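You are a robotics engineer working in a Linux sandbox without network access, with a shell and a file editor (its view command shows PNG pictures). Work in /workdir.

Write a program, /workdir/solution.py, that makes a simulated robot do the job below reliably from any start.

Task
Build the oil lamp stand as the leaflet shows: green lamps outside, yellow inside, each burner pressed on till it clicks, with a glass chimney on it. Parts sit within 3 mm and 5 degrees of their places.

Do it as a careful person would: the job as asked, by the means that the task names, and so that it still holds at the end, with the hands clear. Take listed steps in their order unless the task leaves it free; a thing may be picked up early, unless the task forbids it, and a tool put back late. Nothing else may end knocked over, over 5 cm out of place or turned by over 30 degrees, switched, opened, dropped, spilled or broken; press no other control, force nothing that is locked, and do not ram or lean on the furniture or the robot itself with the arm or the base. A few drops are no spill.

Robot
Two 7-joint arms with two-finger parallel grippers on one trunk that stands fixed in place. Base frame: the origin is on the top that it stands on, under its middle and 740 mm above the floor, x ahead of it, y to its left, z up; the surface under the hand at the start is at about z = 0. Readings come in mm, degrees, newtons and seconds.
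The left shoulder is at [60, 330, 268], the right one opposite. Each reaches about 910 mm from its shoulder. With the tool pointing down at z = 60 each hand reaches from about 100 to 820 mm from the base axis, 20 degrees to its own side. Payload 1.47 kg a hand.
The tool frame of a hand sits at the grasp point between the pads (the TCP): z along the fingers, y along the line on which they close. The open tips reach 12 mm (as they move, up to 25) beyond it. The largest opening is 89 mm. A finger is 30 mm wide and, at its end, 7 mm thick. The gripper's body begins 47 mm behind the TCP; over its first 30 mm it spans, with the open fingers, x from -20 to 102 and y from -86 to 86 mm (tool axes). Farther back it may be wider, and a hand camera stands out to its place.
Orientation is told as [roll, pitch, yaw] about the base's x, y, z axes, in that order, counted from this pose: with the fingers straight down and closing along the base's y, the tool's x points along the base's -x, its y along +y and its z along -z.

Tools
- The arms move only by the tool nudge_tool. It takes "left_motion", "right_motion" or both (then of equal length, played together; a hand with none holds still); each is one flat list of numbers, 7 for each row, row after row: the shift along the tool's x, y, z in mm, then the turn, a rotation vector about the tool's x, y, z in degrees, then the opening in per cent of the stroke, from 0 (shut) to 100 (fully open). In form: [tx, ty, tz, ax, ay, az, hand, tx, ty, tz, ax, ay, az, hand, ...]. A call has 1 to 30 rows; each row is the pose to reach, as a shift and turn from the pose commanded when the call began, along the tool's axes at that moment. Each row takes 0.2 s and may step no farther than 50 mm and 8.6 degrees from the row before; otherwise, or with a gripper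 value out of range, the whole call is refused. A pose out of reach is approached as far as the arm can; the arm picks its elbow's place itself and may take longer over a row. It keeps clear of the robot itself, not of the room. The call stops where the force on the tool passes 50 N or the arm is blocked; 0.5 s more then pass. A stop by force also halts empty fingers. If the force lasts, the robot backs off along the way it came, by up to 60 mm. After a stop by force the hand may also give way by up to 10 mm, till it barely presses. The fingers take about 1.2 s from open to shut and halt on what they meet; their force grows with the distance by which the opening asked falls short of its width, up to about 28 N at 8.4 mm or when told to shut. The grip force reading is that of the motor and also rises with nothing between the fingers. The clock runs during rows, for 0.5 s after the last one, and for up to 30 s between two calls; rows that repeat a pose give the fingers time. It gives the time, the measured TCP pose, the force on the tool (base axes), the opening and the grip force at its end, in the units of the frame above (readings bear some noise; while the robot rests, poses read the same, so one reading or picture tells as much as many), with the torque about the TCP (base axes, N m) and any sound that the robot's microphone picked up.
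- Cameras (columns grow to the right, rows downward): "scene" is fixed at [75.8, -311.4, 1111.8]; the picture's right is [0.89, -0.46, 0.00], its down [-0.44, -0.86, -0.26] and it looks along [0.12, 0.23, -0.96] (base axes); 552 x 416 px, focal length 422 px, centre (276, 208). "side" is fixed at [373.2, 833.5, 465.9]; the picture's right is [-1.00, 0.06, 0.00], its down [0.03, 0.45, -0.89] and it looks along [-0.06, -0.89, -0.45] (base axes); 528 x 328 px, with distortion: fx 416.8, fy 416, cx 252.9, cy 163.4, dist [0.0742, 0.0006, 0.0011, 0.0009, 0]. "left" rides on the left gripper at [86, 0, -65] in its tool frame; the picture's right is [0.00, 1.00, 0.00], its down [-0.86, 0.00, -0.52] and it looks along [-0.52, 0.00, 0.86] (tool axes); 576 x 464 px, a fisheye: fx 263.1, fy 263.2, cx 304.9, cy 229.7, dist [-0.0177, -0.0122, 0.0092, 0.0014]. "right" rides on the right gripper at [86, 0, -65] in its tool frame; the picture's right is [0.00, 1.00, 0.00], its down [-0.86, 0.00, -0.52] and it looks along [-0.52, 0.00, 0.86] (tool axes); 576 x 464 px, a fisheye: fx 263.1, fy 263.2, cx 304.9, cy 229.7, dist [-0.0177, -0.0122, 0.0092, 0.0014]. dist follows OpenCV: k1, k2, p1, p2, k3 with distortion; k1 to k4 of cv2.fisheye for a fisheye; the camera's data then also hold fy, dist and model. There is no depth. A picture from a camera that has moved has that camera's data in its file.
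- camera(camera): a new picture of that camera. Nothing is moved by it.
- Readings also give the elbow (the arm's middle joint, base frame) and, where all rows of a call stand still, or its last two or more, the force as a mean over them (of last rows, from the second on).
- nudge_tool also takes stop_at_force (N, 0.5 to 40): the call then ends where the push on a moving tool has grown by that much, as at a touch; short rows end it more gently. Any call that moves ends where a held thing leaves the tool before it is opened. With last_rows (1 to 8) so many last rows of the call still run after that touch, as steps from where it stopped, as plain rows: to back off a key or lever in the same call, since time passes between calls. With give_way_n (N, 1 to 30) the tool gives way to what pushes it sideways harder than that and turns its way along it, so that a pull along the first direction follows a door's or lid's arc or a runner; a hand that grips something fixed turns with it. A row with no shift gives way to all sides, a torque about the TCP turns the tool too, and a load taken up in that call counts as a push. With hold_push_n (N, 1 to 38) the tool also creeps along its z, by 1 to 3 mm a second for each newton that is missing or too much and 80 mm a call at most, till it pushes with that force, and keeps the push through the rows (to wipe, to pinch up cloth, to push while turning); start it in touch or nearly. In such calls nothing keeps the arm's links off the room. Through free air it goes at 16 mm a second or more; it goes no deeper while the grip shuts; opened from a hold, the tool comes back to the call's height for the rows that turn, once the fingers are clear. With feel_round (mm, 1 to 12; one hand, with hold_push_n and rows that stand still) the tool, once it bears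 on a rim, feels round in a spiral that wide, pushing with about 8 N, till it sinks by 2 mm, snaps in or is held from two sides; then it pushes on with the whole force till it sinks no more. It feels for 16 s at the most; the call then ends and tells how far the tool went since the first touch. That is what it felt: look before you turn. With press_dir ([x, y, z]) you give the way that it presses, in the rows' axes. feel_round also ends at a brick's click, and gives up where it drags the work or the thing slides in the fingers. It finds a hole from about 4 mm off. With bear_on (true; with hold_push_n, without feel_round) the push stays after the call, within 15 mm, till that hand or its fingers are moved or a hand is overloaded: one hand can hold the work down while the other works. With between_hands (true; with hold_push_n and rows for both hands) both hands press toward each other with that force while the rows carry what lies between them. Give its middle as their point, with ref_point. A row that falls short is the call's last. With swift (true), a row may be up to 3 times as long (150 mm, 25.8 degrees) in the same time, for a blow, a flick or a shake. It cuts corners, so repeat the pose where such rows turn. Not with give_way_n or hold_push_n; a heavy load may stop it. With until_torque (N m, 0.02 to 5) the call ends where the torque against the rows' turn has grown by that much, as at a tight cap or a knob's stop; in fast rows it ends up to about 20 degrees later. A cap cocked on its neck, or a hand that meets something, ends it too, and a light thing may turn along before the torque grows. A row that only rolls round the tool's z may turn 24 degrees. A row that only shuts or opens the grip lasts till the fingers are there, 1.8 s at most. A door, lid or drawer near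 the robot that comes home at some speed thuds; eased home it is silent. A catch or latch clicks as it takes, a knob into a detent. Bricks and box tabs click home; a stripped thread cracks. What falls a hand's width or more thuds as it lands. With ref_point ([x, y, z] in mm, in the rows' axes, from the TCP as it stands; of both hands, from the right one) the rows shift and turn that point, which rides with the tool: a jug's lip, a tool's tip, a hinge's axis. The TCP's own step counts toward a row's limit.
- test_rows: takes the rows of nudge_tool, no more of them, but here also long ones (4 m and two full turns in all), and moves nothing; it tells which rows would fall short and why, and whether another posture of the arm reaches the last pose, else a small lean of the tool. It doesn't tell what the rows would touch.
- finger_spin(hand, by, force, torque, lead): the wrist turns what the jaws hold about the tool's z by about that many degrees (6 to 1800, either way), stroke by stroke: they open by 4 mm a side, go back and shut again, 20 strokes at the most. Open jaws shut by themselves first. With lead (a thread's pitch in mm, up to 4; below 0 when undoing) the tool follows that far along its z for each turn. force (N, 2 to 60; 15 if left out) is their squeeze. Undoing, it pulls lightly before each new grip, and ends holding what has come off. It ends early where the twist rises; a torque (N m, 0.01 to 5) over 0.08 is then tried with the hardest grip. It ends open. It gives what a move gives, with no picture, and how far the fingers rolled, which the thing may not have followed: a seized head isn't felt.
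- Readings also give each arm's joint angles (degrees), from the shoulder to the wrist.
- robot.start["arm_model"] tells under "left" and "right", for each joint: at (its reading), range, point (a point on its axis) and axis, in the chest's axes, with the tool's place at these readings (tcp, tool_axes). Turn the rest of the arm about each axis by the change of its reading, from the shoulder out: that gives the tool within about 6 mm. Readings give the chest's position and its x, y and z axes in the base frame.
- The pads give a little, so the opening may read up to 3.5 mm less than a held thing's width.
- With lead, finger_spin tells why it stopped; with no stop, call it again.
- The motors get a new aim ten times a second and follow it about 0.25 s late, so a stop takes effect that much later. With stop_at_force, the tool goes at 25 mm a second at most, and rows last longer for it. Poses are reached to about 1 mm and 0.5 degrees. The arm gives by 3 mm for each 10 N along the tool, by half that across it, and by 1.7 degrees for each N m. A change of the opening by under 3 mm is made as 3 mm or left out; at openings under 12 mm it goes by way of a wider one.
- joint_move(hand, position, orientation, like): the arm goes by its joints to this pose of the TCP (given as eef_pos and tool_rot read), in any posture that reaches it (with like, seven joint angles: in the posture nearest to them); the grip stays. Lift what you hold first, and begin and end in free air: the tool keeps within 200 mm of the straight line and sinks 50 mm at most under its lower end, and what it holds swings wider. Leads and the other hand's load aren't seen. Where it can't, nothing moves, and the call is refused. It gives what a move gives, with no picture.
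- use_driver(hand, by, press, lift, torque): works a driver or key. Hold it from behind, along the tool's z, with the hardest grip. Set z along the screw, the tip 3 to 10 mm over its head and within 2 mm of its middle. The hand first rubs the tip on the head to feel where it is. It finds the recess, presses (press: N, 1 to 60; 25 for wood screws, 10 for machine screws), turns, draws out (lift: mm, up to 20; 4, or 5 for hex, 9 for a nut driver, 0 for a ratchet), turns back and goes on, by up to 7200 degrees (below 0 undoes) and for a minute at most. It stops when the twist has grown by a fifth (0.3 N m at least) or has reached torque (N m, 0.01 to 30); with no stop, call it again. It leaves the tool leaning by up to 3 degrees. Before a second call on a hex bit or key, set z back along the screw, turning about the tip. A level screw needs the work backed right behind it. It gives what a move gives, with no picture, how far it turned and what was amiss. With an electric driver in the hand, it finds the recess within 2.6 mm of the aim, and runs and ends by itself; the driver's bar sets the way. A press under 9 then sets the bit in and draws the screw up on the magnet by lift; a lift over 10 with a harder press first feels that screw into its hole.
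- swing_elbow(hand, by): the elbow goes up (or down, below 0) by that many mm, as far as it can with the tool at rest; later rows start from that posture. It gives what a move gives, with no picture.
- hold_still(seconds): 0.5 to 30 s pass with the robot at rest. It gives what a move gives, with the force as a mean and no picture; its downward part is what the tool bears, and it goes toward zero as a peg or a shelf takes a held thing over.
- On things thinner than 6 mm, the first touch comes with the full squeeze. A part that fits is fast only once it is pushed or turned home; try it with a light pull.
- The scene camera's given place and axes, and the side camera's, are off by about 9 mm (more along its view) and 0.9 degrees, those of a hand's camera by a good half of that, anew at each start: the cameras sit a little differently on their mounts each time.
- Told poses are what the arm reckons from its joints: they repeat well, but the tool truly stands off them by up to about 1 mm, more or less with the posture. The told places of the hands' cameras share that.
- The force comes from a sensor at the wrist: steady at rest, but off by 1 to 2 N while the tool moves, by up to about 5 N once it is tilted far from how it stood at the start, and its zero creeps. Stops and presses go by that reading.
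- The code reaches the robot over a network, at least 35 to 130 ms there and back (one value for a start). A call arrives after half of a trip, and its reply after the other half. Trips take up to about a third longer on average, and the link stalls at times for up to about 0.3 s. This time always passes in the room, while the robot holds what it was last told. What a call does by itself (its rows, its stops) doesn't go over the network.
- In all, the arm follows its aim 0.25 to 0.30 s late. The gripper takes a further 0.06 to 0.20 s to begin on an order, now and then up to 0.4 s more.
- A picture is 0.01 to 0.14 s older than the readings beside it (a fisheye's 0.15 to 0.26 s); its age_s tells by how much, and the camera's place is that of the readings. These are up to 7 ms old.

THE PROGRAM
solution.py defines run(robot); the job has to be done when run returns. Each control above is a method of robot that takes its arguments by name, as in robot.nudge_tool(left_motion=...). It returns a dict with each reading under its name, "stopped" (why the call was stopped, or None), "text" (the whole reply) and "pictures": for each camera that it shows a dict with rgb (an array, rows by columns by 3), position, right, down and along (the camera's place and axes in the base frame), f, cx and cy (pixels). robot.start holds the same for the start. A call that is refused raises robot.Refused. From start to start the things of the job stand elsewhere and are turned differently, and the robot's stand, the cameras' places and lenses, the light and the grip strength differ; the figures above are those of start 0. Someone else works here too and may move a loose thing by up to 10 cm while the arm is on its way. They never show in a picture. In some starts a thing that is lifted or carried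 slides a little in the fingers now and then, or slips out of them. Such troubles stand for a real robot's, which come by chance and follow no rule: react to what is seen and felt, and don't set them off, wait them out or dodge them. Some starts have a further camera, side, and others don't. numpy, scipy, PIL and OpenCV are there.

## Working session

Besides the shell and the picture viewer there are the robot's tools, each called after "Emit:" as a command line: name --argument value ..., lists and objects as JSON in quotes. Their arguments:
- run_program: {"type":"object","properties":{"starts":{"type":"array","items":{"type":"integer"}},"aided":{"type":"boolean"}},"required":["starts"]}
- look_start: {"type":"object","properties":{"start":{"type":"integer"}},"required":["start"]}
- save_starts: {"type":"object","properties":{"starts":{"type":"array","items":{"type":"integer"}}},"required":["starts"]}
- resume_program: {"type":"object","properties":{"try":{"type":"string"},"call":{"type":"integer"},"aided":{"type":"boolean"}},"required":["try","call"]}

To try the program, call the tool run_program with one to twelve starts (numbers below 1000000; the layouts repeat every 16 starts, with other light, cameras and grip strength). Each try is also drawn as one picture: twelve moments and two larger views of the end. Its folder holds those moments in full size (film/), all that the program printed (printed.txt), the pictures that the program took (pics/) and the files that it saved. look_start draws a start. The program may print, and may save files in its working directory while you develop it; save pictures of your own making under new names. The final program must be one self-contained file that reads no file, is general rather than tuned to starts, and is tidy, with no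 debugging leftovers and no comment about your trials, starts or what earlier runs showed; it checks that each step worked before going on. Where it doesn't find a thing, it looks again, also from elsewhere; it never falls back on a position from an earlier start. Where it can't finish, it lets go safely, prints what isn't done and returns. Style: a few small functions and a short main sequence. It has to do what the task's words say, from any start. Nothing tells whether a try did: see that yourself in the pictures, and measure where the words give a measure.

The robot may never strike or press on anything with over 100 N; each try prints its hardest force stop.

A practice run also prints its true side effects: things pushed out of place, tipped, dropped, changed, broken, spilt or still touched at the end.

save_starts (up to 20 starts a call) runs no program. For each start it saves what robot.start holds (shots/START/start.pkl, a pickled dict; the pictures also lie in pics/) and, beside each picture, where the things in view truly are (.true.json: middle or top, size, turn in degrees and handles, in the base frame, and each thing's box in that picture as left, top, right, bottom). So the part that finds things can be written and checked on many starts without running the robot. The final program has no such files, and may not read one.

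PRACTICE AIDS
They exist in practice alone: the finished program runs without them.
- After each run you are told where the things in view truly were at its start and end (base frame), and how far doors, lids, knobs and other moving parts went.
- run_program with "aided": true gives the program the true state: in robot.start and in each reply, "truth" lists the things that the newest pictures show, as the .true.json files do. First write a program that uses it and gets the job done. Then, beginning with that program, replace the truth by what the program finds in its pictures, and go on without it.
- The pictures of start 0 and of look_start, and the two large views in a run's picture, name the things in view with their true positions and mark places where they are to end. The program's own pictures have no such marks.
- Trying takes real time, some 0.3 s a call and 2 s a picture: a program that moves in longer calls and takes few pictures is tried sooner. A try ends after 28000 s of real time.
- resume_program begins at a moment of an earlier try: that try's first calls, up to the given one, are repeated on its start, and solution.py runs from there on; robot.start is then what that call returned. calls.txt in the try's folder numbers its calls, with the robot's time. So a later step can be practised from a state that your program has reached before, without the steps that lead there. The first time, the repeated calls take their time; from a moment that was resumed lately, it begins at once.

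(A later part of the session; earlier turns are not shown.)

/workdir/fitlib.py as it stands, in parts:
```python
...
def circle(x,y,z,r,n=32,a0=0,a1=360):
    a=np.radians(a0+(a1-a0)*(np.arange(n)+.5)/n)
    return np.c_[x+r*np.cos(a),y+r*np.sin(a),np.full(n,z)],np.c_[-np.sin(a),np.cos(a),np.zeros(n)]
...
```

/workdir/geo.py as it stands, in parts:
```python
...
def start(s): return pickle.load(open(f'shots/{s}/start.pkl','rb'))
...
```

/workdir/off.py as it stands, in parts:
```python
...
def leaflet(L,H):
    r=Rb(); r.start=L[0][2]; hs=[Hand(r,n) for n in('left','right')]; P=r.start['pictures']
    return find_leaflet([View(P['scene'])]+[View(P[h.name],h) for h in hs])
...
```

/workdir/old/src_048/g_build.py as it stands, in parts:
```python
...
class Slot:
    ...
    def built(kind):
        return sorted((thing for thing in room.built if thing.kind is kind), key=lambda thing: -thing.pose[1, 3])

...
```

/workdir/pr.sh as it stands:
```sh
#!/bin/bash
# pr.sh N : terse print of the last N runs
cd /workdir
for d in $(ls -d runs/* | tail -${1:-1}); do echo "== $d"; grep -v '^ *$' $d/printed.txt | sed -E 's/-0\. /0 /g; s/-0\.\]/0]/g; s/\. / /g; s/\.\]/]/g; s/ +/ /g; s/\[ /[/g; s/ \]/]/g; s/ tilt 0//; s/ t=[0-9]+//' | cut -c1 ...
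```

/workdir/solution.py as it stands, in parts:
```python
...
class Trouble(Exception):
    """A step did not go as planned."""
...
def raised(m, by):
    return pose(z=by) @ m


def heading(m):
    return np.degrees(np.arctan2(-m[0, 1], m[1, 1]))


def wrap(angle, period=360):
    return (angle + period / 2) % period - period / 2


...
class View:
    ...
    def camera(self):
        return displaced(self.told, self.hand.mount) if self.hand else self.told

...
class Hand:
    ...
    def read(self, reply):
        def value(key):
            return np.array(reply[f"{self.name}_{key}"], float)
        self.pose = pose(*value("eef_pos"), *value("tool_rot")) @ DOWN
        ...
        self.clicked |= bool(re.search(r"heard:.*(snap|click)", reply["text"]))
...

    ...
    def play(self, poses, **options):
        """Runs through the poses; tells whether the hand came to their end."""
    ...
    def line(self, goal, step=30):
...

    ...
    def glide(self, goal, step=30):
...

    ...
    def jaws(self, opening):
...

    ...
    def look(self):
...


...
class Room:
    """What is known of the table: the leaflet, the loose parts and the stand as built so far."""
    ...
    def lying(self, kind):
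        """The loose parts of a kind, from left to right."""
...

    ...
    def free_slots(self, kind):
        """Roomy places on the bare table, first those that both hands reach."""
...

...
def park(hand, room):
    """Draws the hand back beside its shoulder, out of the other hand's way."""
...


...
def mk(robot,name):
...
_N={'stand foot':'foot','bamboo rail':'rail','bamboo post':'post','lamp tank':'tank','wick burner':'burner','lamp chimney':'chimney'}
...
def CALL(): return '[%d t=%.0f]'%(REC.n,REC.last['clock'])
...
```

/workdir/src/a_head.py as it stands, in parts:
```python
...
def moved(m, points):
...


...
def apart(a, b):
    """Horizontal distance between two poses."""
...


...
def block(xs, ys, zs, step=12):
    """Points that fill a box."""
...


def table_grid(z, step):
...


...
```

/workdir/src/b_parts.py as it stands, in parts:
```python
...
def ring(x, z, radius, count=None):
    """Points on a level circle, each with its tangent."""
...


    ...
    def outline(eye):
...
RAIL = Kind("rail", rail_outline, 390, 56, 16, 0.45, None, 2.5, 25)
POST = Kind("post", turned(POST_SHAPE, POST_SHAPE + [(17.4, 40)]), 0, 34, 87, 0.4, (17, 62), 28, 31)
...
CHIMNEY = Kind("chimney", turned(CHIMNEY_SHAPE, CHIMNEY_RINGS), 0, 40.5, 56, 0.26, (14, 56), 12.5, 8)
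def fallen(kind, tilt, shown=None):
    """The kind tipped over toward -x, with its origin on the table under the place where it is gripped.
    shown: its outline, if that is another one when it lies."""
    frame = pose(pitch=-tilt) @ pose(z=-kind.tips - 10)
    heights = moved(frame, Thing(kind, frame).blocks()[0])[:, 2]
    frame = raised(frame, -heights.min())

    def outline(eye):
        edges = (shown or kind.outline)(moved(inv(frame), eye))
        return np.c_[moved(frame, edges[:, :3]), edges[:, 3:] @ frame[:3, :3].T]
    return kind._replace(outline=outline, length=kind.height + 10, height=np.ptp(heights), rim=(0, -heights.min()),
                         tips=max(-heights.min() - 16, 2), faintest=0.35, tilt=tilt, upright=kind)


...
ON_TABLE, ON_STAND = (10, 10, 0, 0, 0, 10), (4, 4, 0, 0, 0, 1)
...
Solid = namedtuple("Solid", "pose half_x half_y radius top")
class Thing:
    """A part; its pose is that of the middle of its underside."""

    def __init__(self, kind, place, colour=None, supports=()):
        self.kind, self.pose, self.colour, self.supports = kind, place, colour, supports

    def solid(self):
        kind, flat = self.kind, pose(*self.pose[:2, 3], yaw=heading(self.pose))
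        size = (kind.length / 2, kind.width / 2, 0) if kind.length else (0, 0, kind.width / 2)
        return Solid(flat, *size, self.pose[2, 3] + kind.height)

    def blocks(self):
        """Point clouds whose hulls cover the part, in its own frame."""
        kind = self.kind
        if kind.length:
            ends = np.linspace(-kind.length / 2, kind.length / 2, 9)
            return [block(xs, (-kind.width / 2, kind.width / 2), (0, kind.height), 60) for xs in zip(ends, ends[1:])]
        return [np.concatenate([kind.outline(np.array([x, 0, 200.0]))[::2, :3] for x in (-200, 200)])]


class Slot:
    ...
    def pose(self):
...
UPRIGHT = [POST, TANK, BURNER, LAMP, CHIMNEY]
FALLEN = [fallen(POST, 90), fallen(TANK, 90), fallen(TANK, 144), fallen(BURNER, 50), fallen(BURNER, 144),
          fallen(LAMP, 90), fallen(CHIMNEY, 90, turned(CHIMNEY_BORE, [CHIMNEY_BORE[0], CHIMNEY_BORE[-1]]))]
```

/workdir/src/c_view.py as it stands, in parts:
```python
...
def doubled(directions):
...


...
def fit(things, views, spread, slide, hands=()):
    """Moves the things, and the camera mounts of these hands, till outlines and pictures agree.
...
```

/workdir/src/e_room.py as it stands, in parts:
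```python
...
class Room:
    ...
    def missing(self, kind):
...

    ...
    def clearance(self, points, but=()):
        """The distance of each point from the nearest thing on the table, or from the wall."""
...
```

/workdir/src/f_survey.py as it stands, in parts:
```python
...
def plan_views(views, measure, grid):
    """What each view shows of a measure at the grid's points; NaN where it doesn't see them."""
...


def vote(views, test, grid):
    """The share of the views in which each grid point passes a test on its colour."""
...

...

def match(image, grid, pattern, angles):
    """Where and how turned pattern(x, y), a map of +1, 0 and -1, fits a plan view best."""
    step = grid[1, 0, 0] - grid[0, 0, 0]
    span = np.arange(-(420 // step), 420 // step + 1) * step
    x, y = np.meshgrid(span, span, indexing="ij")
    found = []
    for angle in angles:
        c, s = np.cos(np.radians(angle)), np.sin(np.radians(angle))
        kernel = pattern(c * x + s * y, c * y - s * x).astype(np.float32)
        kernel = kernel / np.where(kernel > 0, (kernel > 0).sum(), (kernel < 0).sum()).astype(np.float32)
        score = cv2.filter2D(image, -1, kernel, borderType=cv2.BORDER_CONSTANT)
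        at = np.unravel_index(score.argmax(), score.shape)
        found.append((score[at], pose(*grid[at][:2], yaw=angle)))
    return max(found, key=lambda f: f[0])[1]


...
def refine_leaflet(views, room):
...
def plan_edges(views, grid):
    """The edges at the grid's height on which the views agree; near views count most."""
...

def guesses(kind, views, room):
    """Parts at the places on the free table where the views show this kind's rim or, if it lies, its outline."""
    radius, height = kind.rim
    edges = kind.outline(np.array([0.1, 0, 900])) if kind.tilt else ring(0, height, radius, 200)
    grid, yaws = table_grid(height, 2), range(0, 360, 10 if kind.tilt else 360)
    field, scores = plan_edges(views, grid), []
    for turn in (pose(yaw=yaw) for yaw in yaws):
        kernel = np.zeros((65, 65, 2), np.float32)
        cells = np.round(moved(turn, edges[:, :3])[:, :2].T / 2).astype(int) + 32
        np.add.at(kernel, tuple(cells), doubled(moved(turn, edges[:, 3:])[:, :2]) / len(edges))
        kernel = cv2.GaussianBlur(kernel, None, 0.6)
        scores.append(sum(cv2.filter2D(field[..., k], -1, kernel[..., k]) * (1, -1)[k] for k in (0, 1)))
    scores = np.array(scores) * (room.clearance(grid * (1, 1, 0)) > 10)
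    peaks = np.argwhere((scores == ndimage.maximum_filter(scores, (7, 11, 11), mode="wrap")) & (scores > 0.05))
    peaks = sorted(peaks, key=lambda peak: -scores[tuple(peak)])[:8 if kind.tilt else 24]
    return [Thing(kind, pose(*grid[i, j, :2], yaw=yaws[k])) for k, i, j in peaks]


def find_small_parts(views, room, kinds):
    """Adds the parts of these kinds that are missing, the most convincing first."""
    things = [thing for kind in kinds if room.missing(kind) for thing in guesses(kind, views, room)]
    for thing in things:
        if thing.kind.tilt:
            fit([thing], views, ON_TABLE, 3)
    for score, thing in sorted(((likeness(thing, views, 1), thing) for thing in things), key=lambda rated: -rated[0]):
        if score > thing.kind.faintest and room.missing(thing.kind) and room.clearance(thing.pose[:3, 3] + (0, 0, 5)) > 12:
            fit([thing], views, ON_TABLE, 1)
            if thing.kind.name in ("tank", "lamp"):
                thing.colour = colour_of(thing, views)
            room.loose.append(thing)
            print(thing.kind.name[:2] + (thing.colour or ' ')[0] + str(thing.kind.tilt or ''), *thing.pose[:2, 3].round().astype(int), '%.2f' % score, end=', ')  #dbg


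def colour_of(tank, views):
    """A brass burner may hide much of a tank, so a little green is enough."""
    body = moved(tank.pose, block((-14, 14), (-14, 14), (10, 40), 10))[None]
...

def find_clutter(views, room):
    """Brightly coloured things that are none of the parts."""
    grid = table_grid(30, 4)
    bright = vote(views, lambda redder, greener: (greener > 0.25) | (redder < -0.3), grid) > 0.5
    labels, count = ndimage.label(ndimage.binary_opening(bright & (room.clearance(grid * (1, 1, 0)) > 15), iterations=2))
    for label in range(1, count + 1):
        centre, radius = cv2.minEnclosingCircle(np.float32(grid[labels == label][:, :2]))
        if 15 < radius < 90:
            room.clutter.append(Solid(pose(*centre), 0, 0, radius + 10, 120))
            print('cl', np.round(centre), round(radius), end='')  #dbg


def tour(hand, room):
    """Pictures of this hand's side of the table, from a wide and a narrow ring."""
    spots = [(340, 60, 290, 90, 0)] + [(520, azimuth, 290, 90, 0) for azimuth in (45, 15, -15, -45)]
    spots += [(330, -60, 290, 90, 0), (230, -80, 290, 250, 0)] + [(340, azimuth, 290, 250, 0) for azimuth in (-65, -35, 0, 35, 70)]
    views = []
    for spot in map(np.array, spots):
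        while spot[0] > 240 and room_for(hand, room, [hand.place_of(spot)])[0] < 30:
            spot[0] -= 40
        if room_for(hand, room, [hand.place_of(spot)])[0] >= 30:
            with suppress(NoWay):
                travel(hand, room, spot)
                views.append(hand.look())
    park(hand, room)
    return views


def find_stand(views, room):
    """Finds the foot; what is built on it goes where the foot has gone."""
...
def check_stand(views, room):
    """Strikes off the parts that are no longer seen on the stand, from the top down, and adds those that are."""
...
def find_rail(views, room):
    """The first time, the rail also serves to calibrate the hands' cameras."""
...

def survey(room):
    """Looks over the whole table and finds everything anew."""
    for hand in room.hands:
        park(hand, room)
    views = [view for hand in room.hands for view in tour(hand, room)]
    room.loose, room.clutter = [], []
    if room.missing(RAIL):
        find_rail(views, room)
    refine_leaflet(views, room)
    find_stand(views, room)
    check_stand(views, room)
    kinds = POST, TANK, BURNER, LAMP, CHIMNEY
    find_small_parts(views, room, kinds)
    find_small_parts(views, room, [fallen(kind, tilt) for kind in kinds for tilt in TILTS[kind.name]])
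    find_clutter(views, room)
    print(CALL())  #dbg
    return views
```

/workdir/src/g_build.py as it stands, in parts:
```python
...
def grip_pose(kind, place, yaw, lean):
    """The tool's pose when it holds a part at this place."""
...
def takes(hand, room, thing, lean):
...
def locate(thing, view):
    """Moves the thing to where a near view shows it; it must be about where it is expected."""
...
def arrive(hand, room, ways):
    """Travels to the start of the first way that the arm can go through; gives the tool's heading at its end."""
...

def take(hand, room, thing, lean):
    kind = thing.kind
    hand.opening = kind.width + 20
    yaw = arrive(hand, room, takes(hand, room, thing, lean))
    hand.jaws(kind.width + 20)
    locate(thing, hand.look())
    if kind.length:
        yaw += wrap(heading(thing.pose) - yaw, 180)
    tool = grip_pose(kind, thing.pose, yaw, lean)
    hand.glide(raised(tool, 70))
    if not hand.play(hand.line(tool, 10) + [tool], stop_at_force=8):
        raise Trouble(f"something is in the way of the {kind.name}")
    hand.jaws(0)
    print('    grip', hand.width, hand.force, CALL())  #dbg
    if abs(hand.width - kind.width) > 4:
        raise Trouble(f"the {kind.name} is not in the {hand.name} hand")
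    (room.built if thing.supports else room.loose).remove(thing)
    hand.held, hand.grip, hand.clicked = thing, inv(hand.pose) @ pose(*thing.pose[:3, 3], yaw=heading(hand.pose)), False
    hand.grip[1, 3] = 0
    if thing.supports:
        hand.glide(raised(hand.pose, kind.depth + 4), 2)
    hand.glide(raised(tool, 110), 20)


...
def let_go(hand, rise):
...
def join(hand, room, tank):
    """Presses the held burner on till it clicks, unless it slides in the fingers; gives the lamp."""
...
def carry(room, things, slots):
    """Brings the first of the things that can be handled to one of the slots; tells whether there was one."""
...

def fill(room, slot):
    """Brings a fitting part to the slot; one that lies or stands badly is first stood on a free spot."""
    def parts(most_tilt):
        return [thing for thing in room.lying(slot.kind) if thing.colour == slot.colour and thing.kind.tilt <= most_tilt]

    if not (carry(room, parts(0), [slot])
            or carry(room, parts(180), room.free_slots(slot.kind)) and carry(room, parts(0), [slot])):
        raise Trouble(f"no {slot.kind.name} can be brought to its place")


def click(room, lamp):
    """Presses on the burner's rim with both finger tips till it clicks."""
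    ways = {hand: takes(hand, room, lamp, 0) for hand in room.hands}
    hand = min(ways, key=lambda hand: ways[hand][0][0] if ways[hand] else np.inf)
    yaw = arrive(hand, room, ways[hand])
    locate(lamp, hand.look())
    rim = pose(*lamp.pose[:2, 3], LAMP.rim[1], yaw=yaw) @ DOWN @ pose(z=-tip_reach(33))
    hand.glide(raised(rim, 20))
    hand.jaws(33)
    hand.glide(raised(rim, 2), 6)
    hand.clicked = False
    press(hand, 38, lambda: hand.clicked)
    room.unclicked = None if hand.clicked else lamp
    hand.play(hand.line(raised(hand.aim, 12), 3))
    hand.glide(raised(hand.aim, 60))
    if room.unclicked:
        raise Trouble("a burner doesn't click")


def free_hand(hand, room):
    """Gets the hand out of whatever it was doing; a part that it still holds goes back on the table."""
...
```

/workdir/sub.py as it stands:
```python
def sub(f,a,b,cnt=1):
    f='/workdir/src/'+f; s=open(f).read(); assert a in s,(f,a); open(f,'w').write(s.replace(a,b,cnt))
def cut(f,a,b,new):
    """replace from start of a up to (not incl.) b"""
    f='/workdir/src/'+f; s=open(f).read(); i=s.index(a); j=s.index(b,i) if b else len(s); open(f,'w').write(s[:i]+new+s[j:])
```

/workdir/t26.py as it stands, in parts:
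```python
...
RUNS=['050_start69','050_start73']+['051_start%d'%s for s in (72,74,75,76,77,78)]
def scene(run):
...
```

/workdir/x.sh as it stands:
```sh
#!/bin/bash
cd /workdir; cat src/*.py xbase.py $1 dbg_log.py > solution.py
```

```bash
cd /workdir && cat > t33.py <<'E'
from t26 import *
def stands_out(view):
    ground=cv2.medianBlur(view.picture['rgb'],81)
    return np.float32(abs(np.log((view.smooth+5)/(ground+5.))).max(2)>0.13)
ims=[]
for run in RUNS[:8]:
    g,room,T=scene(run); grid=table_grid(20,4)
    votes=plan_views(g,stands_out,grid); share=np.float32(np.nansum(votes,0)/(np.isfinite(votes).sum(0)+0.3))
    b=cv2.GaussianBlur(share,None,2.5)*(room.clearance(grid*(1,1,0))>10)
    peaks=np.argwhere((b==ndimage.maximum_filter(b,9))&(b>0.4)); P=grid[tuple(peaks.T)]
    out=[]
    for t in T:
        if t['tilt']>3:
            d=np.hypot(*(P[:,:2]-t['centre'][:2]).T); out.append('%s:%.0f/%.2f'%(t['name'].split()[-1][:2],d.min(),b[tuple(peaks[d.argmin()])]))
    print(run[-2:],len(P),*out)
    im=cv2.cvtColor(np.uint8(share*255),cv2.COLOR_GRAY2BGR)
    for p in peaks: cv2.circle(im,(int(p[1]),int(p[0])),1,(0,0,255),-1)
    ims.append(im[::-1,::-1][20:])
cv2.imwrite('v/a.png',np.vstack([np.hstack(ims[i:i+3]) for i in (0,3)]))
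E
python3 t33.py
```

```text
69 107 po:31/0.97 ta:6/0.98 ch:72/0.97
73 113 po:19/0.96 ta:5/0.96 ch:2/0.69 ch:2/0.89 bu:11/0.97
72 110 po:5/0.97 ch:4/0.73 ta:7/0.97 ch:3/0.59 bu:6/0.96
74 112 ch:2/0.82 ch:1/0.69 bu:6/0.94
75 95 po:17/0.95 ta:7/0.98 bu:2/0.94
76 123 po:10/0.95 bu:1/0.95 bu:3/0.96
77 101 ch:3/0.76 ch:2/0.79
78 114 po:7/0.97 ch:2/0.56 ch:4/0.70 ta:20/0.94
```

View /workdir/v/a.png

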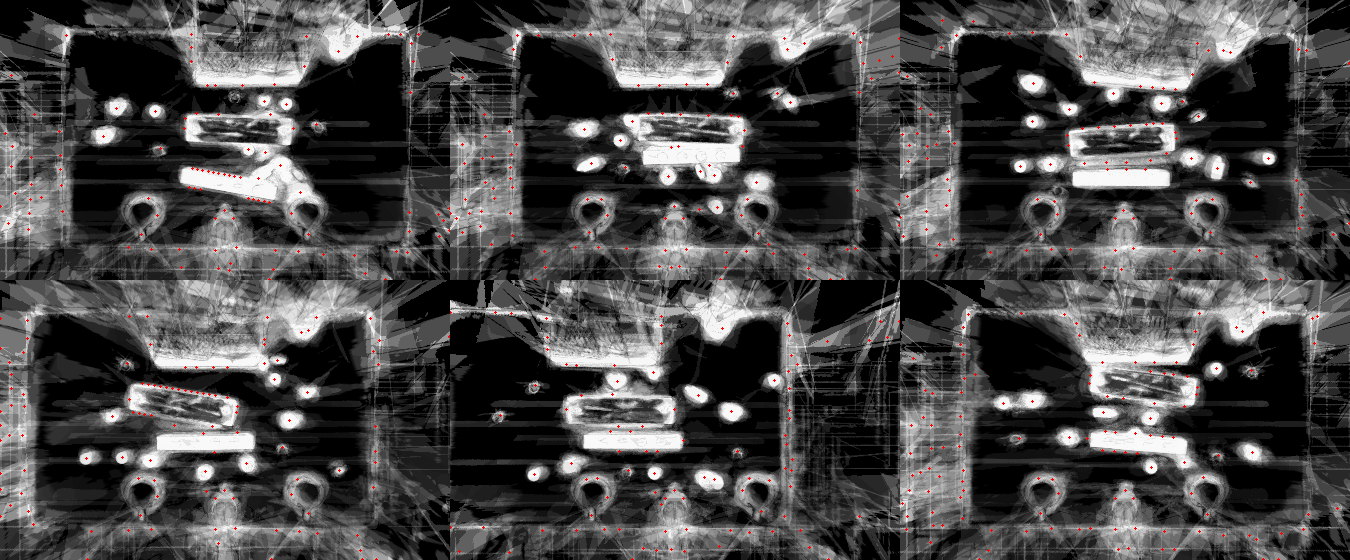

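```bash
cd /workdir && cat > t34.py <<'E'
from t26 import *
for run in RUNS:
    g,room,T=scene(run); out=[]; t0=time.time()
    grid=table_grid(22,2)
    col=vote(g,lambda redder, greener: (greener > 0.25) | (redder < -0.3),grid)
    for t in T:
        if t['tilt']<3 and 'chim' not in t['name']: room.loose.append(Thing({k.name:k for k in UPRIGHT}[NAMES[t['name']]],pose(*t['centre'][:2])))
    d=ndimage.distance_transform_edt((col>0.7)&(room.clearance(grid*(1,1,0))>3))*2
    d=cv2.GaussianBlur(d,None,2)
    peaks=np.argwhere((d==ndimage.maximum_filter(d,15))&(d>8)); P=grid[tuple(peaks.T)]
    for t in T:
        if t['tilt']>3 and 'chim' not in t['name']:
            e=np.hypot(*(P[:,:2]-t['centre'][:2]).T); out.append('%s%d:%.0f/%.0f'%(t['name'].split()[-1][:2],t['tilt'],e.min(),d[tuple(peaks[e.argmin()])]))
    print(run[-2:],len(P),*out,[(int(p[0]),int(p[1]),int(d[tuple(k)])) for p,k in zip(P,peaks) if all(np.hypot(*(p[:2]-t['centre'][:2]))>25 for t in T)])
E
python3 t34.py
```

```text
69 2 po90:25/15 ta90:1/21 []
73 4 po91:3/14 ta144:5/20 bu144:4/17 [(724, -450, 8)]
72 3 po91:1/15 ta90:5/22 bu144:1/15 []
74 1 bu51:6/8 []
75 5 po91:21/14 ta90:4/23 bu144:2/15 [(716, -190, 8), (726, -148, 8)]
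76 4 po91:10/14 bu144:3/16 bu41:1/12 [(726, -448, 8)]
77 1 [(718, -390, 9)]
78 2 po91:16/14 ta90:9/18 []
```

```bash
cd /workdir && python3 - <<'E'
from sub import *
cut('f_survey.py','def guesses','def tour','''def outline_guesses(kind, views, room):
    """Parts at the places on the free table where the views show this kind's rim or, if it lies, its outline."""
    radius, height = kind.rim
    edges = kind.outline(np.array([0.1, 0, 900])) if kind.tilt else ring(0, height, radius, 200)
    grid, yaws = table_grid(height, 2), range(0, 360, 10 if kind.tilt else 360)
    field, scores = plan_edges(views, grid), []
    for turn in (pose(yaw=yaw) for yaw in yaws):
        kernel = np.zeros((65, 65, 2), np.float32)
        cells = np.round(moved(turn, edges[:, :3])[:, :2].T / 2).astype(int) + 32
        np.add.at(kernel, tuple(cells), doubled(moved(turn, edges[:, 3:])[:, :2]) / len(edges))
        kernel = cv2.GaussianBlur(kernel, None, 0.6)
        scores.append(sum(cv2.filter2D(field[..., k], -1, kernel[..., k]) * (1, -1)[k] for k in (0, 1)))
    scores = np.array(scores) * (room.clearance(grid * (1, 1, 0)) > 10)
    peaks = np.argwhere((scores == ndimage.maximum_filter(scores, (7, 11, 11), mode="wrap")) & (scores > 0.05))
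    peaks = sorted(peaks, key=lambda peak: -scores[tuple(peak)])[:8 if kind.tilt else 24]
    return [Thing(kind, pose(*grid[i, j, :2], yaw=yaws[k])) for k, i, j in peaks]


def colour_guesses(kind, views, room):
    """Fallen parts at the coloured spots on the free table, turned in the ways that look best."""
    grid, things = table_grid(22, 2), []
    spots = (vote(views, vivid, grid) > 0.7) & (room.clearance(grid * (1, 1, 0)) > 3)
    depth = cv2.GaussianBlur(2 * ndimage.distance_transform_edt(spots), None, 2)
    for x, y, _ in grid[(depth == ndimage.maximum_filter(depth, 15)) & (depth > 7)]:
        near = sorted(views, key=lambda view: apart(view.told, pose(x, y)))[:6]
        options = [Thing(kind, pose(x, y, yaw=yaw)) for yaw in range(0, 360, 20)]
        things += sorted(options, key=lambda thing: -likeness(thing, near, 7))[:2]
    return things


def guesses(kind, views, room):
    stout = kind.tilt and kind.upright not in (POST, CHIMNEY)
    things = (colour_guesses if stout else outline_guesses)(kind, views, room)
    for thing in things * bool(kind.tilt):
        fit([thing], views, ON_TABLE, 7 if stout else 3)
    return things


def find_small_parts(views, room, kinds, least=0):
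    """Adds the parts of these kinds that are missing, the most convincing first."""
    things = [thing for kind in kinds if room.missing(kind) for thing in guesses(kind, views, room)]
    for score, thing in sorted(((likeness(thing, views, 1), thing) for thing in things), key=lambda rated: -rated[0]):
        kind, body = thing.kind, moved(thing.pose, block((-12, 12), (-12, 12), (10, 36), 9))[None]
        if (score > max(least, kind.faintest) and room.missing(kind) and room.clearance(thing.pose[:3, 3] + (0, 0, 5)) > 12
                and (vote(views, vivid, body).mean() < 0.4) == (kind.name == "chimney")):
            fit([thing], views, ON_TABLE, 1)
            if kind.name in ("tank", "lamp"):
                thing.colour = "green" if vote(views, green, body).mean() > 0.15 else "yellow"
            room.loose.append(thing)
            print(kind.name[:2] + (thing.colour or ' ')[0] + str(kind.tilt or ''), *thing.pose[:2, 3].round().astype(int), '%.2f/%.1f' % (score, vote(views, vivid, body).mean()), end=', ')  #dbg


def find_clutter(views, room):
    """Brightly coloured things that are none of the parts."""
    grid = table_grid(30, 4)
    spots = (vote(views, vivid, grid) > 0.5) & (room.clearance(grid * (1, 1, 0)) > 15)
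    labels, count = ndimage.label(ndimage.binary_opening(spots, iterations=2))
    for label in range(1, count + 1):
        centre, radius = cv2.minEnclosingCircle(np.float32(grid[labels == label][:, :2]))
        if 15 < radius < 90:
            room.clutter.append(Solid(pose(*centre), 0, 0, radius + 10, 120))
            print('cl', np.round(centre), round(radius), end='')  #dbg


''')
sub('f_survey.py','def match(','''def green(redder, _):
    return redder < -0.3


def vivid(redder, greener):
    return green(redder, greener) | (greener > 0.25)


def match(''')
cut('f_survey.py','    room.loose, room.clutter = [], []','    find_clutter(views, room)\n    print','''    room.loose, room.clutter, first = [], [], not room.built
    if room.missing(RAIL):
        find_rail(views, room)
    refine_leaflet(views, room)
    find_stand(views, room)
    check_stand(views, room)
    if first:
        find_small_parts(views, room, UPRIGHT)
    else:
        find_small_parts(views, room, UPRIGHT, 0.6)
        find_small_parts(views, room, UPRIGHT + FALLEN)
''')
E
cat > t35.py <<'E'
from t26 import *
import io,contextlib
def judge(room,T):
    out=[]; used=set()
    for t in T:
        c=[th for th in room.loose if th.kind is not RAIL and np.hypot(*(th.pose[:2,3]-t['centre'][:2]))<15]
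        ok=c and c[0].kind.name==NAMES[t['name']] and abs(c[0].kind.tilt-t['tilt'])<15
        if ok: used.add(c[0])
        else: out.append('MISS %s%d %s'%(NAMES[t['name']],t['tilt'],t['centre'][:2]))
    out+=['FALSE %s%d %s'%(th.kind.name,th.kind.tilt,th.pose[:2,3].round()) for th in room.loose if th not in used and th.kind is not RAIL]
    return out
if __name__=='__main__':
  for run in [RUNS[int(i)] for i in sys.argv[1:]]:
    g,room,T=scene(run); t0=time.time()
    with contextlib.redirect_stdout(io.StringIO()) as f: find_small_parts(g,room,UPRIGHT,0.6)
    print(run[-2:],end=' ');find_small_parts(g,room,UPRIGHT+FALLEN); print('\n  ',judge(room,T),'%.0fs'%(time.time()-t0))
E
export OMP_NUM_THREADS=1 OPENBLAS_NUM_THREADS=1; (python3 t35.py 0 1 2 3 > v/o1.txt &  python3 t35.py 4 5 6 7 > v/o2.txt; wait); cat v/o1.txt v/o2.txt
```

```text
69 ch 90 213 -297 0.62/0.0, tag90 260 -231 0.58/1.0, po 90 219 -157 0.58/0.9, bu  212 -247 0.57/0.8, ch  525 -42 0.54/0.0, ch  407 -376 0.49/0.0, ch  313 265 0.48/0.0, 
   [] 57s
73 bu 144 434 178 0.68/0.9, tag144 218 -156 0.60/0.9, po 90 257 344 0.60/0.9, ch 90 228 -107 0.59/0.0, bu  83 -172 0.58/0.7, po  507 -461 0.57/0.9, ch  238 204 0.44/0.0, ch 90 539 -405 0.40/0.0, ch  538 -229 0.37/0.0, 
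   [] 63s
72 tay90 584 374 0.59/1.0, bu 144 540 45 0.50/0.8, ch 90 449 -301 0.50/0.0, ch 90 186 -500 0.50/0.0, po 90 244 -372 0.47/0.9, ch  505 -224 0.41/0.1, ch  155 263 0.38/0.0, 
   [] 59s
74 ch 90 598 -207 0.53/0.0, ch 90 153 -457 0.52/0.0, ch  574 395 0.47/0.0, ch  234 -233 0.39/0.0, 
   ['MISS burner51 [578.0, -160.0]'] 34s
75 tay90 385 -234 0.59/1.0, bu 144 516 -399 0.58/0.8, po 90 463 -87 0.58/0.9, ch  486 563 0.56/0.0, ch  367 705 0.55/0.0, bu  102 -173 0.49/0.7, ch  148 190 0.44/0.0, ch  215 -252 0.40/0.0, 
   [] 59s
76 po  184 -243 0.60/0.9, bu 144 424 484 0.59/0.9, po 90 385 79 0.56/0.9, ch  279 435 0.53/0.0, bu 50 306 -45 0.52/0.9, ch  405 432 0.47/0.1, ch  206 -370 0.39/0.0, ch  547 -506 0.39/0.0, 
   [] 48s
77 po  381 157 0.60/0.9, ch 90 694 -212 0.47/0.0, ch 90 435 278 0.46/0.0, ch  57 -138 0.43/0.0, ch  603 324 0.40/0.0, 
   [] 34s
78 bu 144 640 267 0.58/0.7, po 90 379 250 0.54/0.9, ch  442 428 0.50/0.0, ch 90 341 -427 0.48/0.0, tag90 197 333 0.47/0.8, ch 90 234 370 0.46/0.0, ch  223 -320 0.38/0.0, 
   ['MISS burner0 [640.0, 268.0]', 'FALSE burner144 [640. 267.]'] 62s
```

```bash
cd /workdir && python3 - <<'E'
from sub import *
cut('f_survey.py','def find_small_parts','def find_clutter','''def find_small_parts(views, room, kinds):
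    """Adds the parts of these kinds that are missing, the most convincing first; in doubt a part stands."""
    things = [thing for kind in kinds if room.missing(kind) for thing in guesses(kind, views, room)]
    for thing in things:
        thing.score = likeness(thing, views, 1) - 0.05 * bool(thing.kind.tilt)
    for thing in sorted(things, key=lambda thing: -thing.score):
        kind, body = thing.kind, moved(thing.pose, block((-12, 12), (-12, 12), (10, 36), 9))[None]
        if (thing.score > kind.faintest and room.missing(kind) and room.clearance(thing.pose[:3, 3] + (0, 0, 5)) > 12
                and (vote(views, vivid, body).mean() < 0.4) == (kind.name == "chimney")):
            fit([thing], views, ON_TABLE, 1)
            if kind.name in ("tank", "lamp"):
                thing.colour = "green" if vote(views, green, body).mean() > 0.15 else "yellow"
            room.loose.append(thing)
            print(kind.name[:2] + (thing.colour or ' ')[0] + str(kind.tilt or ''), *thing.pose[:2, 3].round().astype(int), '%.2f' % thing.score, end=', ')  #dbg


''')
cut('f_survey.py','def survey','    find_clutter(views, room)\n    print','''def survey(room):
    """Looks over the whole table and finds anew whatever no longer looks as it did."""
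    for hand in room.hands:
        park(hand, room)
    views = [view for hand in room.hands for view in tour(hand, room)]
    kinds = UPRIGHT + FALLEN if room.built else UPRIGHT
    room.loose = [thing for thing in room.loose if likeness(thing, views, 1) > 0.9 * thing.score]
    print('  kept', len(room.loose), end='')  #dbg
    room.clutter = []
    if room.missing(RAIL):
        find_rail(views, room)
    refine_leaflet(views, room)
    find_stand(views, room)
    check_stand(views, room)
    find_small_parts(views, room, kinds)
''')
sub('b_parts.py','''    """A part; its pose is that of the middle of its underside."""
''','''    """A part; its pose is that of the middle of its underside, its score the likeness() at which it was found."""
''')
sub('b_parts.py','''place, colour, supports

''','''place, colour, supports
        self.score = np.inf

''')
sub('b_parts.py','faintest=0.35','faintest=0.32')
cut('g_build.py','def click','    rim = pose','''def visit(room, thing):
    """Brings the hand that is best placed for it over the thing, fingers down; gives that hand and its heading."""
    ways = {hand: takes(hand, room, thing, 0) for hand in room.hands}
    hand = min(ways, key=lambda hand: ways[hand][0][0] if ways[hand] else np.inf)
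    yaw = arrive(hand, room, ways[hand])
    locate(thing, hand.look())
    return hand, yaw


def feel_ends(room, chimney):
    """A lying chimney looks the same from both ends; the fingers tell its bottom, which is 4 mm wider."""
    hand, _ = visit(room, chimney)
    grasp(hand, chimney.kind, grip_pose(chimney.kind, chimney.pose @ pose(29.5), heading(chimney.pose), 0))
    if hand.width < 31.7:
        chimney.pose = chimney.pose @ pose(-11, yaw=180)
    let_go(hand, 100)


def click(room, lamp):
    """Presses on the burner's rim with both finger tips till it clicks."""
    hand, yaw = visit(room, lamp)
''')
cut('g_build.py','def take(','    if abs(hand.width','''def grasp(hand, kind, tool):
    """Goes straight down round a part and shuts the fingers."""
    hand.jaws(kind.width + 20)
    hand.glide(raised(tool, 70))
    if not hand.play(hand.line(tool, 10) + [tool], stop_at_force=8):
        raise Trouble(f"something is in the way of the {kind.name}")
    hand.jaws(0)
    print('    grip', hand.width, hand.force, CALL())  #dbg


def take(hand, room, thing, lean):
    kind = thing.kind
    hand.opening = kind.width + 20
    yaw = arrive(hand, room, takes(hand, room, thing, lean))
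    hand.jaws(kind.width + 20)
    locate(thing, hand.look())
    if kind.length:
        yaw += wrap(heading(thing.pose) - yaw, 180)
    tool = grip_pose(kind, thing.pose, yaw, lean)
    grasp(hand, kind, tool)
''')
cut('g_build.py','def fill(','def visit','''def fill(room, slot):
    """Brings a fitting part to the slot; one that lies or stands badly is first stood on a free spot."""
    def parts(most_tilt):
        return [thing for thing in room.lying(slot.kind) if thing.colour == slot.colour and thing.kind.tilt <= most_tilt]

    if carry(room, parts(0), [slot]):
        return
    for chimney in parts(180):
        if chimney.kind.upright is CHIMNEY:
            with suppress(NoWay):
                feel_ends(room, chimney)
    if not (carry(room, parts(180), room.free_slots(slot.kind)) and carry(room, parts(0), [slot])):
        raise Trouble(f"no {slot.kind.name} can be brought to its place")


''')
E
cat > ex16.py <<'E'
def truths():
    REC.camera(camera='scene'); return REC.last['truth']
def tell(tag,at=None):
    print(tag,' '.join('%s%d,%d,%d/%d'%(t['name'].split()[-1][:2],*t['centre'],t['tilt']) for t in truths() if t['tilt']>3))
def run(robot):
    key=tuple(int(v) for v in robot.start['right_eef_pos'][:1]+robot.start['left_joint angles'][:0])
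    hands=[mk(robot,n) for n in('left','right')]
    T=[t for t in truths() if t['name']=='stand foot'][0]['centre']
    M,lf=min(DATA,key=lambda d:np.hypot(*np.subtract(d[0],T)[:2]))[1:]
    for h,m in zip(hands,M): h.mount=np.array(m)
    room=Room(hands,pose(*lf[:2],yaw=lf[2])); global UPRIGHT
    U=UPRIGHT; UPRIGHT=U+FALLEN; survey(room); UPRIGHT=U
    for attempt in range(3):
        todo=[t for t in room.loose if t.kind.tilt]
        if not todo: break
        for t in todo:
            try:
                if t.kind.upright is CHIMNEY: feel_ends(room,t)
                if carry(room,[t],room.free_slots(t.kind.upright)):
                    n=room.loose[-1]; h=min(hands,key=lambda h:apart(h.pose,n.pose))
                    robot.hold_still(seconds=2); T=robot.camera(camera=h.name)['truth']
                    print('STOOD',t.kind.name,t.kind.tilt,n.pose[:2,3].round(),[(q['centre'],q['tilt']) for q in T if _N.get(q['name'])==t.kind.name and np.hypot(*(q['centre'][:2]-n.pose[:2,3]))<90])
                else: print('CANNOT',t.kind.name,t.kind.tilt)
            except Trouble as e:
                print('TROUBLE',t.kind.name,t.kind.tilt,e)
                for h in hands: free_hand(h,room)
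        if all(t.kind.tilt<100 for t in todo): break
        survey(room)
    for h in hands: park(h,room)
    tell('END')
E
python3 - >> ex16.py <<'E'
from t26 import *
D=[]
for run in RUNS:
    g,room,T=scene(run); D.append((room.built[0].pose[:3,3].round().tolist(),[[float(x) for x in m.split()] for m in re.findall(r'mount \[([^\]]*)\]',open(f'runs/{run}/printed.txt').read())],[*room.leaflet[:2,3].round(1).tolist(),round(float(heading(room.leaflet)),1)]))
print('DATA=',D)
E
./x.sh ex16.py; python3 -m py_compile solution.py; for r in runs/050_start69 runs/050_start73 runs/051*; do echo $r $(tail -1 $r/calls.txt); done
```

```text
runs/050_start69 318 495.9 s camera
runs/050_start73 312 454.3 s camera
runs/051_start72 308 475.3 s camera
runs/051_start74 303 468.4 s camera
runs/051_start75 305 464.8 s camera
runs/051_start76 292 435.6 s camera
runs/051_start77 318 479.5 s camera
runs/051_start78 311 453.4 s camera
```

Emit:
resume_program --try "051_start72" --call 307 --aided true

```text
start 72: the program ran to its end; ended at 923 s after 290 calls; force stops 0; side effects: none; picture: runs/053_start72/film.png
truly, at the start (base frame, mm): stand foot middle [354.0, 9.0, 30.0], turned -86.0 degrees; bamboo post middle [477.0, 221.0, 44.0], turned 175.0 degrees; bamboo post middle [502.0, -52.0, 44.0], turned 72.0 degrees; bamboo rail middle [201.0, 13.0, 8.0], turned 90.0 degrees; lamp tank middle [282.0, -268.0, 29.0], turned 174.0 degrees; lamp chimney middle [361.0, -271.0, 28.0], turned 149.0 degrees; lamp tank middle [346.0, 511.0, 29.0], turned 86.0 degrees; lamp chimney middle [567.0, 268.0, 28.0], turned 127.0 degrees; lamp tank middle [500.0, -153.0, 29.0], turned 164.0 degrees; lamp chimney middle [155.0, 263.0, 28.0], turned 83.0 degrees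; lamp tank middle [257.0, 297.0, 29.0], turned 61.0 degrees; lamp chimney middle [505.0, -225.0, 28.0], turned 63.0 degrees; wick burner middle [431.0, 368.0, 17.0], turned 63.0 degrees; wick burner middle [313.0, -377.0, 17.0], turned 150.0 degrees; wick burner middle [251.0, 416.0, 17.0], turned -96.0 degrees; wick burner middle [537.0, -374.0, 17.0], turned -101.0 degrees
truly, at the end (base frame, mm): stand foot middle [354.0, 9.0, 30.0], turned -86.0 degrees; bamboo post middle [477.0, 221.0, 44.0], turned 175.0 degrees; bamboo post middle [409.0, -288.0, 44.0], turned -128.0 degrees; bamboo rail middle [201.0, 13.0, 8.0], turned 90.0 degrees; lamp tank middle [282.0, -268.0, 29.0], turned 174.0 degrees; lamp chimney middle [386.0, -428.0, 28.0], turned 150.0 degrees; lamp tank middle [490.0, -50.0, 29.0], turned -70.0 degrees; lamp chimney middle [488.0, 105.0, 28.0], turned -158.0 degrees; lamp tank middle [500.0, -153.0, 29.0], turned 164.0 degrees; lamp chimney middle [155.0, 263.0, 28.0], turned 83.0 degrees; lamp tank middle [257.0, 297.0, 29.0], turned 61.0 degrees; lamp chimney middle [505.0, -225.0, 28.0], turned 63.0 degrees; wick burner middle [431.0, 368.0, 17.0], turned 63.0 degrees; wick burner middle [576.0, 291.0, 17.0], turned 122.0 degrees; wick burner middle [251.0, 416.0, 17.0], turned -96.0 degrees; wick burner middle [282.0, -579.0, 17.0], turned 60.0 degrees
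```

```bash
cd /workdir && ./pr.sh 1 260
```

```text
== runs/053_start72
 kept 0 rail [201.2 13.9] 90.0 0.96 err[0.2 0.9 0] [array([0.17, 0.51, 1.75, -0.23, 0.41, 0.43]), array([-1.71, 1.16, -1.68, -0.38, 0.04, 0.03])]
 leaflet [0 0 0 0 0 0] 0.83 foot [353.7 9.5] 93.5 0.76 err[-0.3 0.5 -0.5]
-po 0.10 -po 0.09 
tay 500 -152 0.81, tag 257 298 0.70, tag 281 -267 0.68, bu 282 -578 0.68, bu 431 368 0.66, bu 251 417 0.63, po 477 221 0.62, tay90 584 374 0.54, bu 144 538 45 0.45, ch 90 186 -500 0.45, ch 90 449 -301 0.44, po 90 244 -372 0.43, ch 505 -224 0.41, ch 155 263 0.3
tank [584 374] -> [390 -420 0] [81] plans 
 plans 
 plans 
 plans 
 plans 
tank [584 374] -> [490 -50 0] [81] plans l-28:18
 see tank [0.5 0.5 -0.2] 0.73 err[0.5 2.3 0] tilt 90 [87]
 grip 47.3 [-0.7 0.3 -1] [91]
 REFUSED joint_move it found no way there; nothing moved
 down [479.1 -47.2 37.7] [0.1 0.2 0] [97]
STOOD tank 90 [490 -50] [([490.0, -50.0, 29.0], 0)]
burner [538 45] -> [580 280 0] [101] plans l-28:23
 see burner [0 -0.3 0.6] 0.57 err[0.3 -0.1 4.9] tilt 144 [106]
 grip 42.0 [0.1 -0.3 0.1] [110]
 down [577.2 291.5 28.2] [-0.1 0.3 -0.7] [115]
STOOD burner 144 [580 280] [([576.0, 291.0, 17.0], 0)]
 see chimney [1.4 -0.7 1.7] 0.5 err[1.7 7.1 0.1] tilt 90 [127]
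 grip 34.8 [0.2 0.1 0.2] [131]
chimney [188 -499] -> [490 110 0] [133] plans r-28:18
 see chimney [0.6 -0.1 -0.1] 0.48 err[3 7.5 0.1] tilt 90 [140]
 grip 41.3 [-0.2 0.6 0.1] [144]
 REFUSED joint_move it found no way there; nothing moved
 down [477.6 106.3 37.5] [-0.1 1 -0.6] [151]
STOOD chimney 90 [489 109] [([488.0, 105.0, 28.0], 0)]
 see chimney [0.8 2 0.3] 0.6 err[3.5 -4.6 0.1] tilt 90 [159]
 grip 34.8 [0.1 0.1 0.1] [163]
chimney [452 -301] -> [390 -420 0] [165] plans 
 plans r-15:19
 see chimney [-0.7 -2.3 -0.1] 0.54 err[1.2 -5.3 0.1] tilt 90 [171]
 grip 40.8 [0.8 -0.1 -0.2] [175]
 down [384.5 -430.3 31.3] [-1.4 1.2 0.4] [181]
STOOD chimney 90 [391 -420] [([386.0, -428.0, 28.0], 0)]
post [244 -372] -> [410 -300 0] [185] plans 
 plans r-15:16
 see post [0.5 1 0.3] 0.7 err[-6 0.4 0.1] tilt 91 [192]
 grip 34.1 [0.2 -0.2 0.3] [196]
 down [407.1 -287.7 56.7] [1.9 -1.8 0.1] [202]
STOOD post 90 [410 -300] [([409.0, -288.0, 44.0], 0)]
 kept 9 rail [201.3 13.8] 90.0 0.97 err[0.3 0.8 0] [array([0.17, 0.51, 1.75, -0.23, 0.41, 0.43]), array([-1.71, 1.16, -1.68, -0.38, 0.04, 0.03])]
 leaflet [0 0 0 0 0 0] 0.82 foot [353.8 9.5] 93.5 0.78 err[-0.2 0.5 -0.5]
-po 0.10 -po 0.09 
tay 489 -50 0.82, po 408 -288 0.64, bu 576 291 0.61, ch 386 -427 0.49, ch 488 105 0.48, cl [722 -422] 46[287]
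END 
```

Emit:
resume_program --try "050_start73" --call 311 --aided true

```text
start 73: the program ran to its end; ended at 927 s after 363 calls; force stops 0; side effects: pelita burner3 on the floor; picture: runs/054_start73/film.png
truly, at the start (base frame, mm): stand foot middle [399.0, -63.0, 30.0], turned -92.0 degrees; bamboo post middle [532.0, -36.0, 44.0], turned 126.0 degrees; bamboo post middle [509.0, -456.0, 44.0], turned -96.0 degrees; bamboo rail middle [293.0, -68.0, 8.0], turned -88.0 degrees; lamp tank middle [439.0, -359.0, 29.0], turned -25.0 degrees; lamp chimney middle [539.0, -229.0, 28.0], turned -15.0 degrees; lamp tank middle [397.0, 361.0, 29.0], turned -61.0 degrees; lamp chimney middle [496.0, 280.0, 28.0], turned -39.0 degrees; lamp tank middle [186.0, -342.0, 29.0], turned -80.0 degrees; lamp chimney middle [239.0, 204.0, 28.0], turned -79.0 degrees; lamp tank middle [207.0, 27.0, 29.0], turned -118.0 degrees; lamp chimney middle [287.0, -331.0, 28.0], turned 18.0 degrees; wick burner middle [342.0, 450.0, 17.0], turned 16.0 degrees; wick burner middle [84.0, -172.0, 17.0], turned 78.0 degrees; wick burner middle [355.0, 221.0, 17.0], turned 64.0 degrees; wick burner middle [225.0, -566.0, 17.0], turned -77.0 degrees
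truly, at the end (base frame, mm): stand foot middle [399.0, -63.0, 30.0], turned -92.0 degrees; bamboo post middle [520.0, 331.0, 44.0], turned -63.0 degrees; bamboo post middle [508.0, -461.0, 44.0], turned -96.0 degrees; bamboo rail middle [293.0, -68.0, 8.0], turned -88.0 degrees; lamp tank middle [218.0, -155.0, 29.0], turned -30.0 degrees; lamp chimney middle [539.0, -229.0, 28.0], turned -15.0 degrees; lamp tank middle [397.0, 361.0, 29.0], turned -61.0 degrees; lamp chimney middle [543.0, -410.0, 20.0], turned 28.0 degrees; lamp tank middle [186.0, -342.0, 29.0], turned -80.0 degrees; lamp chimney middle [239.0, 204.0, 28.0], turned -79.0 degrees; lamp tank middle [207.0, 27.0, 29.0], turned -118.0 degrees; lamp chimney middle [232.0, -102.0, 20.0], turned 114.0 degrees; wick burner middle [435.0, 179.0, 14.0], turned 22.0 degrees; wick burner middle [84.0, -172.0, 17.0], turned 78.0 degrees; wick burner middle [355.0, 221.0, 17.0], turned 64.0 degrees; wick burner middle [583.0, -500.0, -726.0], turned -136.0 degrees
```

Emit:
resume_program --try "050_start69" --call 317 --aided true

```text
start 69: the program ran to its end; ended at 648 s after 113 calls; force stops 0; side effects: none; picture: runs/055_start69/film.png
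truly, at the start (base frame, mm): stand foot middle [396.0, -57.0, 30.0], turned -92.0 degrees; bamboo post middle [109.0, 243.0, 44.0], turned -53.0 degrees; bamboo post middle [511.0, -159.0, 44.0], turned 75.0 degrees; bamboo rail middle [178.0, -15.0, 8.0], turned -101.0 degrees; lamp tank middle [419.0, -500.0, 29.0], turned 19.0 degrees; lamp chimney middle [252.0, -506.0, 28.0], turned 89.0 degrees; lamp tank middle [371.0, 479.0, 29.0], turned -100.0 degrees; lamp chimney middle [526.0, -41.0, 28.0], turned -143.0 degrees; lamp tank middle [175.0, -274.0, 29.0], turned -6.0 degrees; lamp chimney middle [191.0, 301.0, 28.0], turned 92.0 degrees; lamp tank middle [484.0, 429.0, 29.0], turned 65.0 degrees; lamp chimney middle [407.0, -375.0, 28.0], turned -152.0 degrees; wick burner middle [474.0, 279.0, 17.0], turned -33.0 degrees; wick burner middle [565.0, -434.0, 17.0], turned -159.0 degrees; wick burner middle [256.0, 386.0, 17.0], turned -156.0 degrees; wick burner middle [502.0, -247.0, 17.0], turned -165.0 degrees
truly, at the end (base frame, mm): stand foot middle [397.0, -57.0, 30.0], turned -92.0 degrees; bamboo post middle [211.0, 338.0, 44.0], turned 137.0 degrees; bamboo post middle [511.0, -159.0, 44.0], turned 75.0 degrees; bamboo rail middle [177.0, -15.0, 8.0], turned -101.0 degrees; lamp tank middle [261.0, -228.0, 24.0], turned 173.0 degrees; lamp chimney middle [220.0, -296.0, 20.0], turned 131.0 degrees; lamp tank middle [371.0, 479.0, 29.0], turned -100.0 degrees; lamp chimney middle [526.0, -41.0, 28.0], turned -143.0 degrees; lamp tank middle [161.0, -295.0, 29.0], turned -89.0 degrees; lamp chimney middle [313.0, 265.0, 28.0], turned 27.0 degrees; lamp tank middle [484.0, 429.0, 29.0], turned 65.0 degrees; lamp chimney middle [407.0,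 -375.0, 28.0], turned -152.0 degrees; wick burner middle [474.0, 279.0, 17.0], turned -33.0 degrees; wick burner middle [319.0, -97.0, 17.0], turned 35.0 degrees; wick burner middle [212.0, -246.0, 17.0], turned 45.0 degrees; wick burner middle [502.0, -247.0, 17.0], turned -165.0 degrees
```

Emit:
resume_program --try "051_start76" --call 291 --aided true

```text
start 76: the program ran to its end; ended at 748 s after 207 calls; force stops 0; side effects: none; picture: runs/056_start76/film.png
truly, at the start (base frame, mm): stand foot middle [494.0, -75.0, 30.0], turned -98.0 degrees; bamboo post middle [216.0, 369.0, 44.0], turned -115.0 degrees; bamboo post middle [183.0, -243.0, 44.0], turned -89.0 degrees; bamboo rail middle [261.0, -57.0, 8.0], turned -95.0 degrees; lamp tank middle [222.0, -511.0, 29.0], turned -160.0 degrees; lamp chimney middle [547.0, -506.0, 28.0], turned 146.0 degrees; lamp tank middle [477.0, 242.0, 29.0], turned 66.0 degrees; lamp chimney middle [472.0, 443.0, 28.0], turned -86.0 degrees; lamp tank middle [362.0, -103.0, 29.0], turned 135.0 degrees; lamp chimney middle [279.0, 436.0, 28.0], turned -149.0 degrees; lamp tank middle [283.0, 224.0, 29.0], turned 108.0 degrees; lamp chimney middle [206.0, -369.0, 28.0], turned 25.0 degrees; wick burner middle [164.0, 100.0, 17.0], turned -85.0 degrees; wick burner middle [166.0, -108.0, 17.0], turned -137.0 degrees; wick burner middle [311.0, 331.0, 17.0], turned 162.0 degrees; wick burner middle [564.0, -367.0, 17.0], turned 58.0 degrees
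truly, at the end (base frame, mm): stand foot middle [494.0, -75.0, 30.0], turned -98.0 degrees; bamboo post middle [209.0, 330.0, 44.0], turned 59.0 degrees; bamboo post middle [183.0, -243.0, 44.0], turned -89.0 degrees; bamboo rail middle [261.0, -57.0, 8.0], turned -95.0 degrees; lamp tank middle [222.0, -511.0, 29.0], turned -160.0 degrees; lamp chimney middle [547.0, -506.0, 28.0], turned 146.0 degrees; lamp tank middle [432.0, 370.0, 29.0], turned 177.0 degrees; lamp chimney middle [405.0, 432.0, 28.0], turned -86.0 degrees; lamp tank middle [362.0, -103.0, 29.0], turned 135.0 degrees; lamp chimney middle [279.0, 436.0, 28.0], turned -149.0 degrees; lamp tank middle [283.0, 224.0, 29.0], turned 108.0 degrees; lamp chimney middle [206.0, -369.0, 28.0], turned 25.0 degrees; wick burner middle [430.0, 238.0, 17.0], turned -91.0 degrees; wick burner middle [166.0, -108.0, 17.0], turned -137.0 degrees; wick burner middle [307.0, -45.0, 23.0], turned 90.0 degrees; wick burner middle [564.0, -367.0, 17.0], turned 58.0 degrees
```

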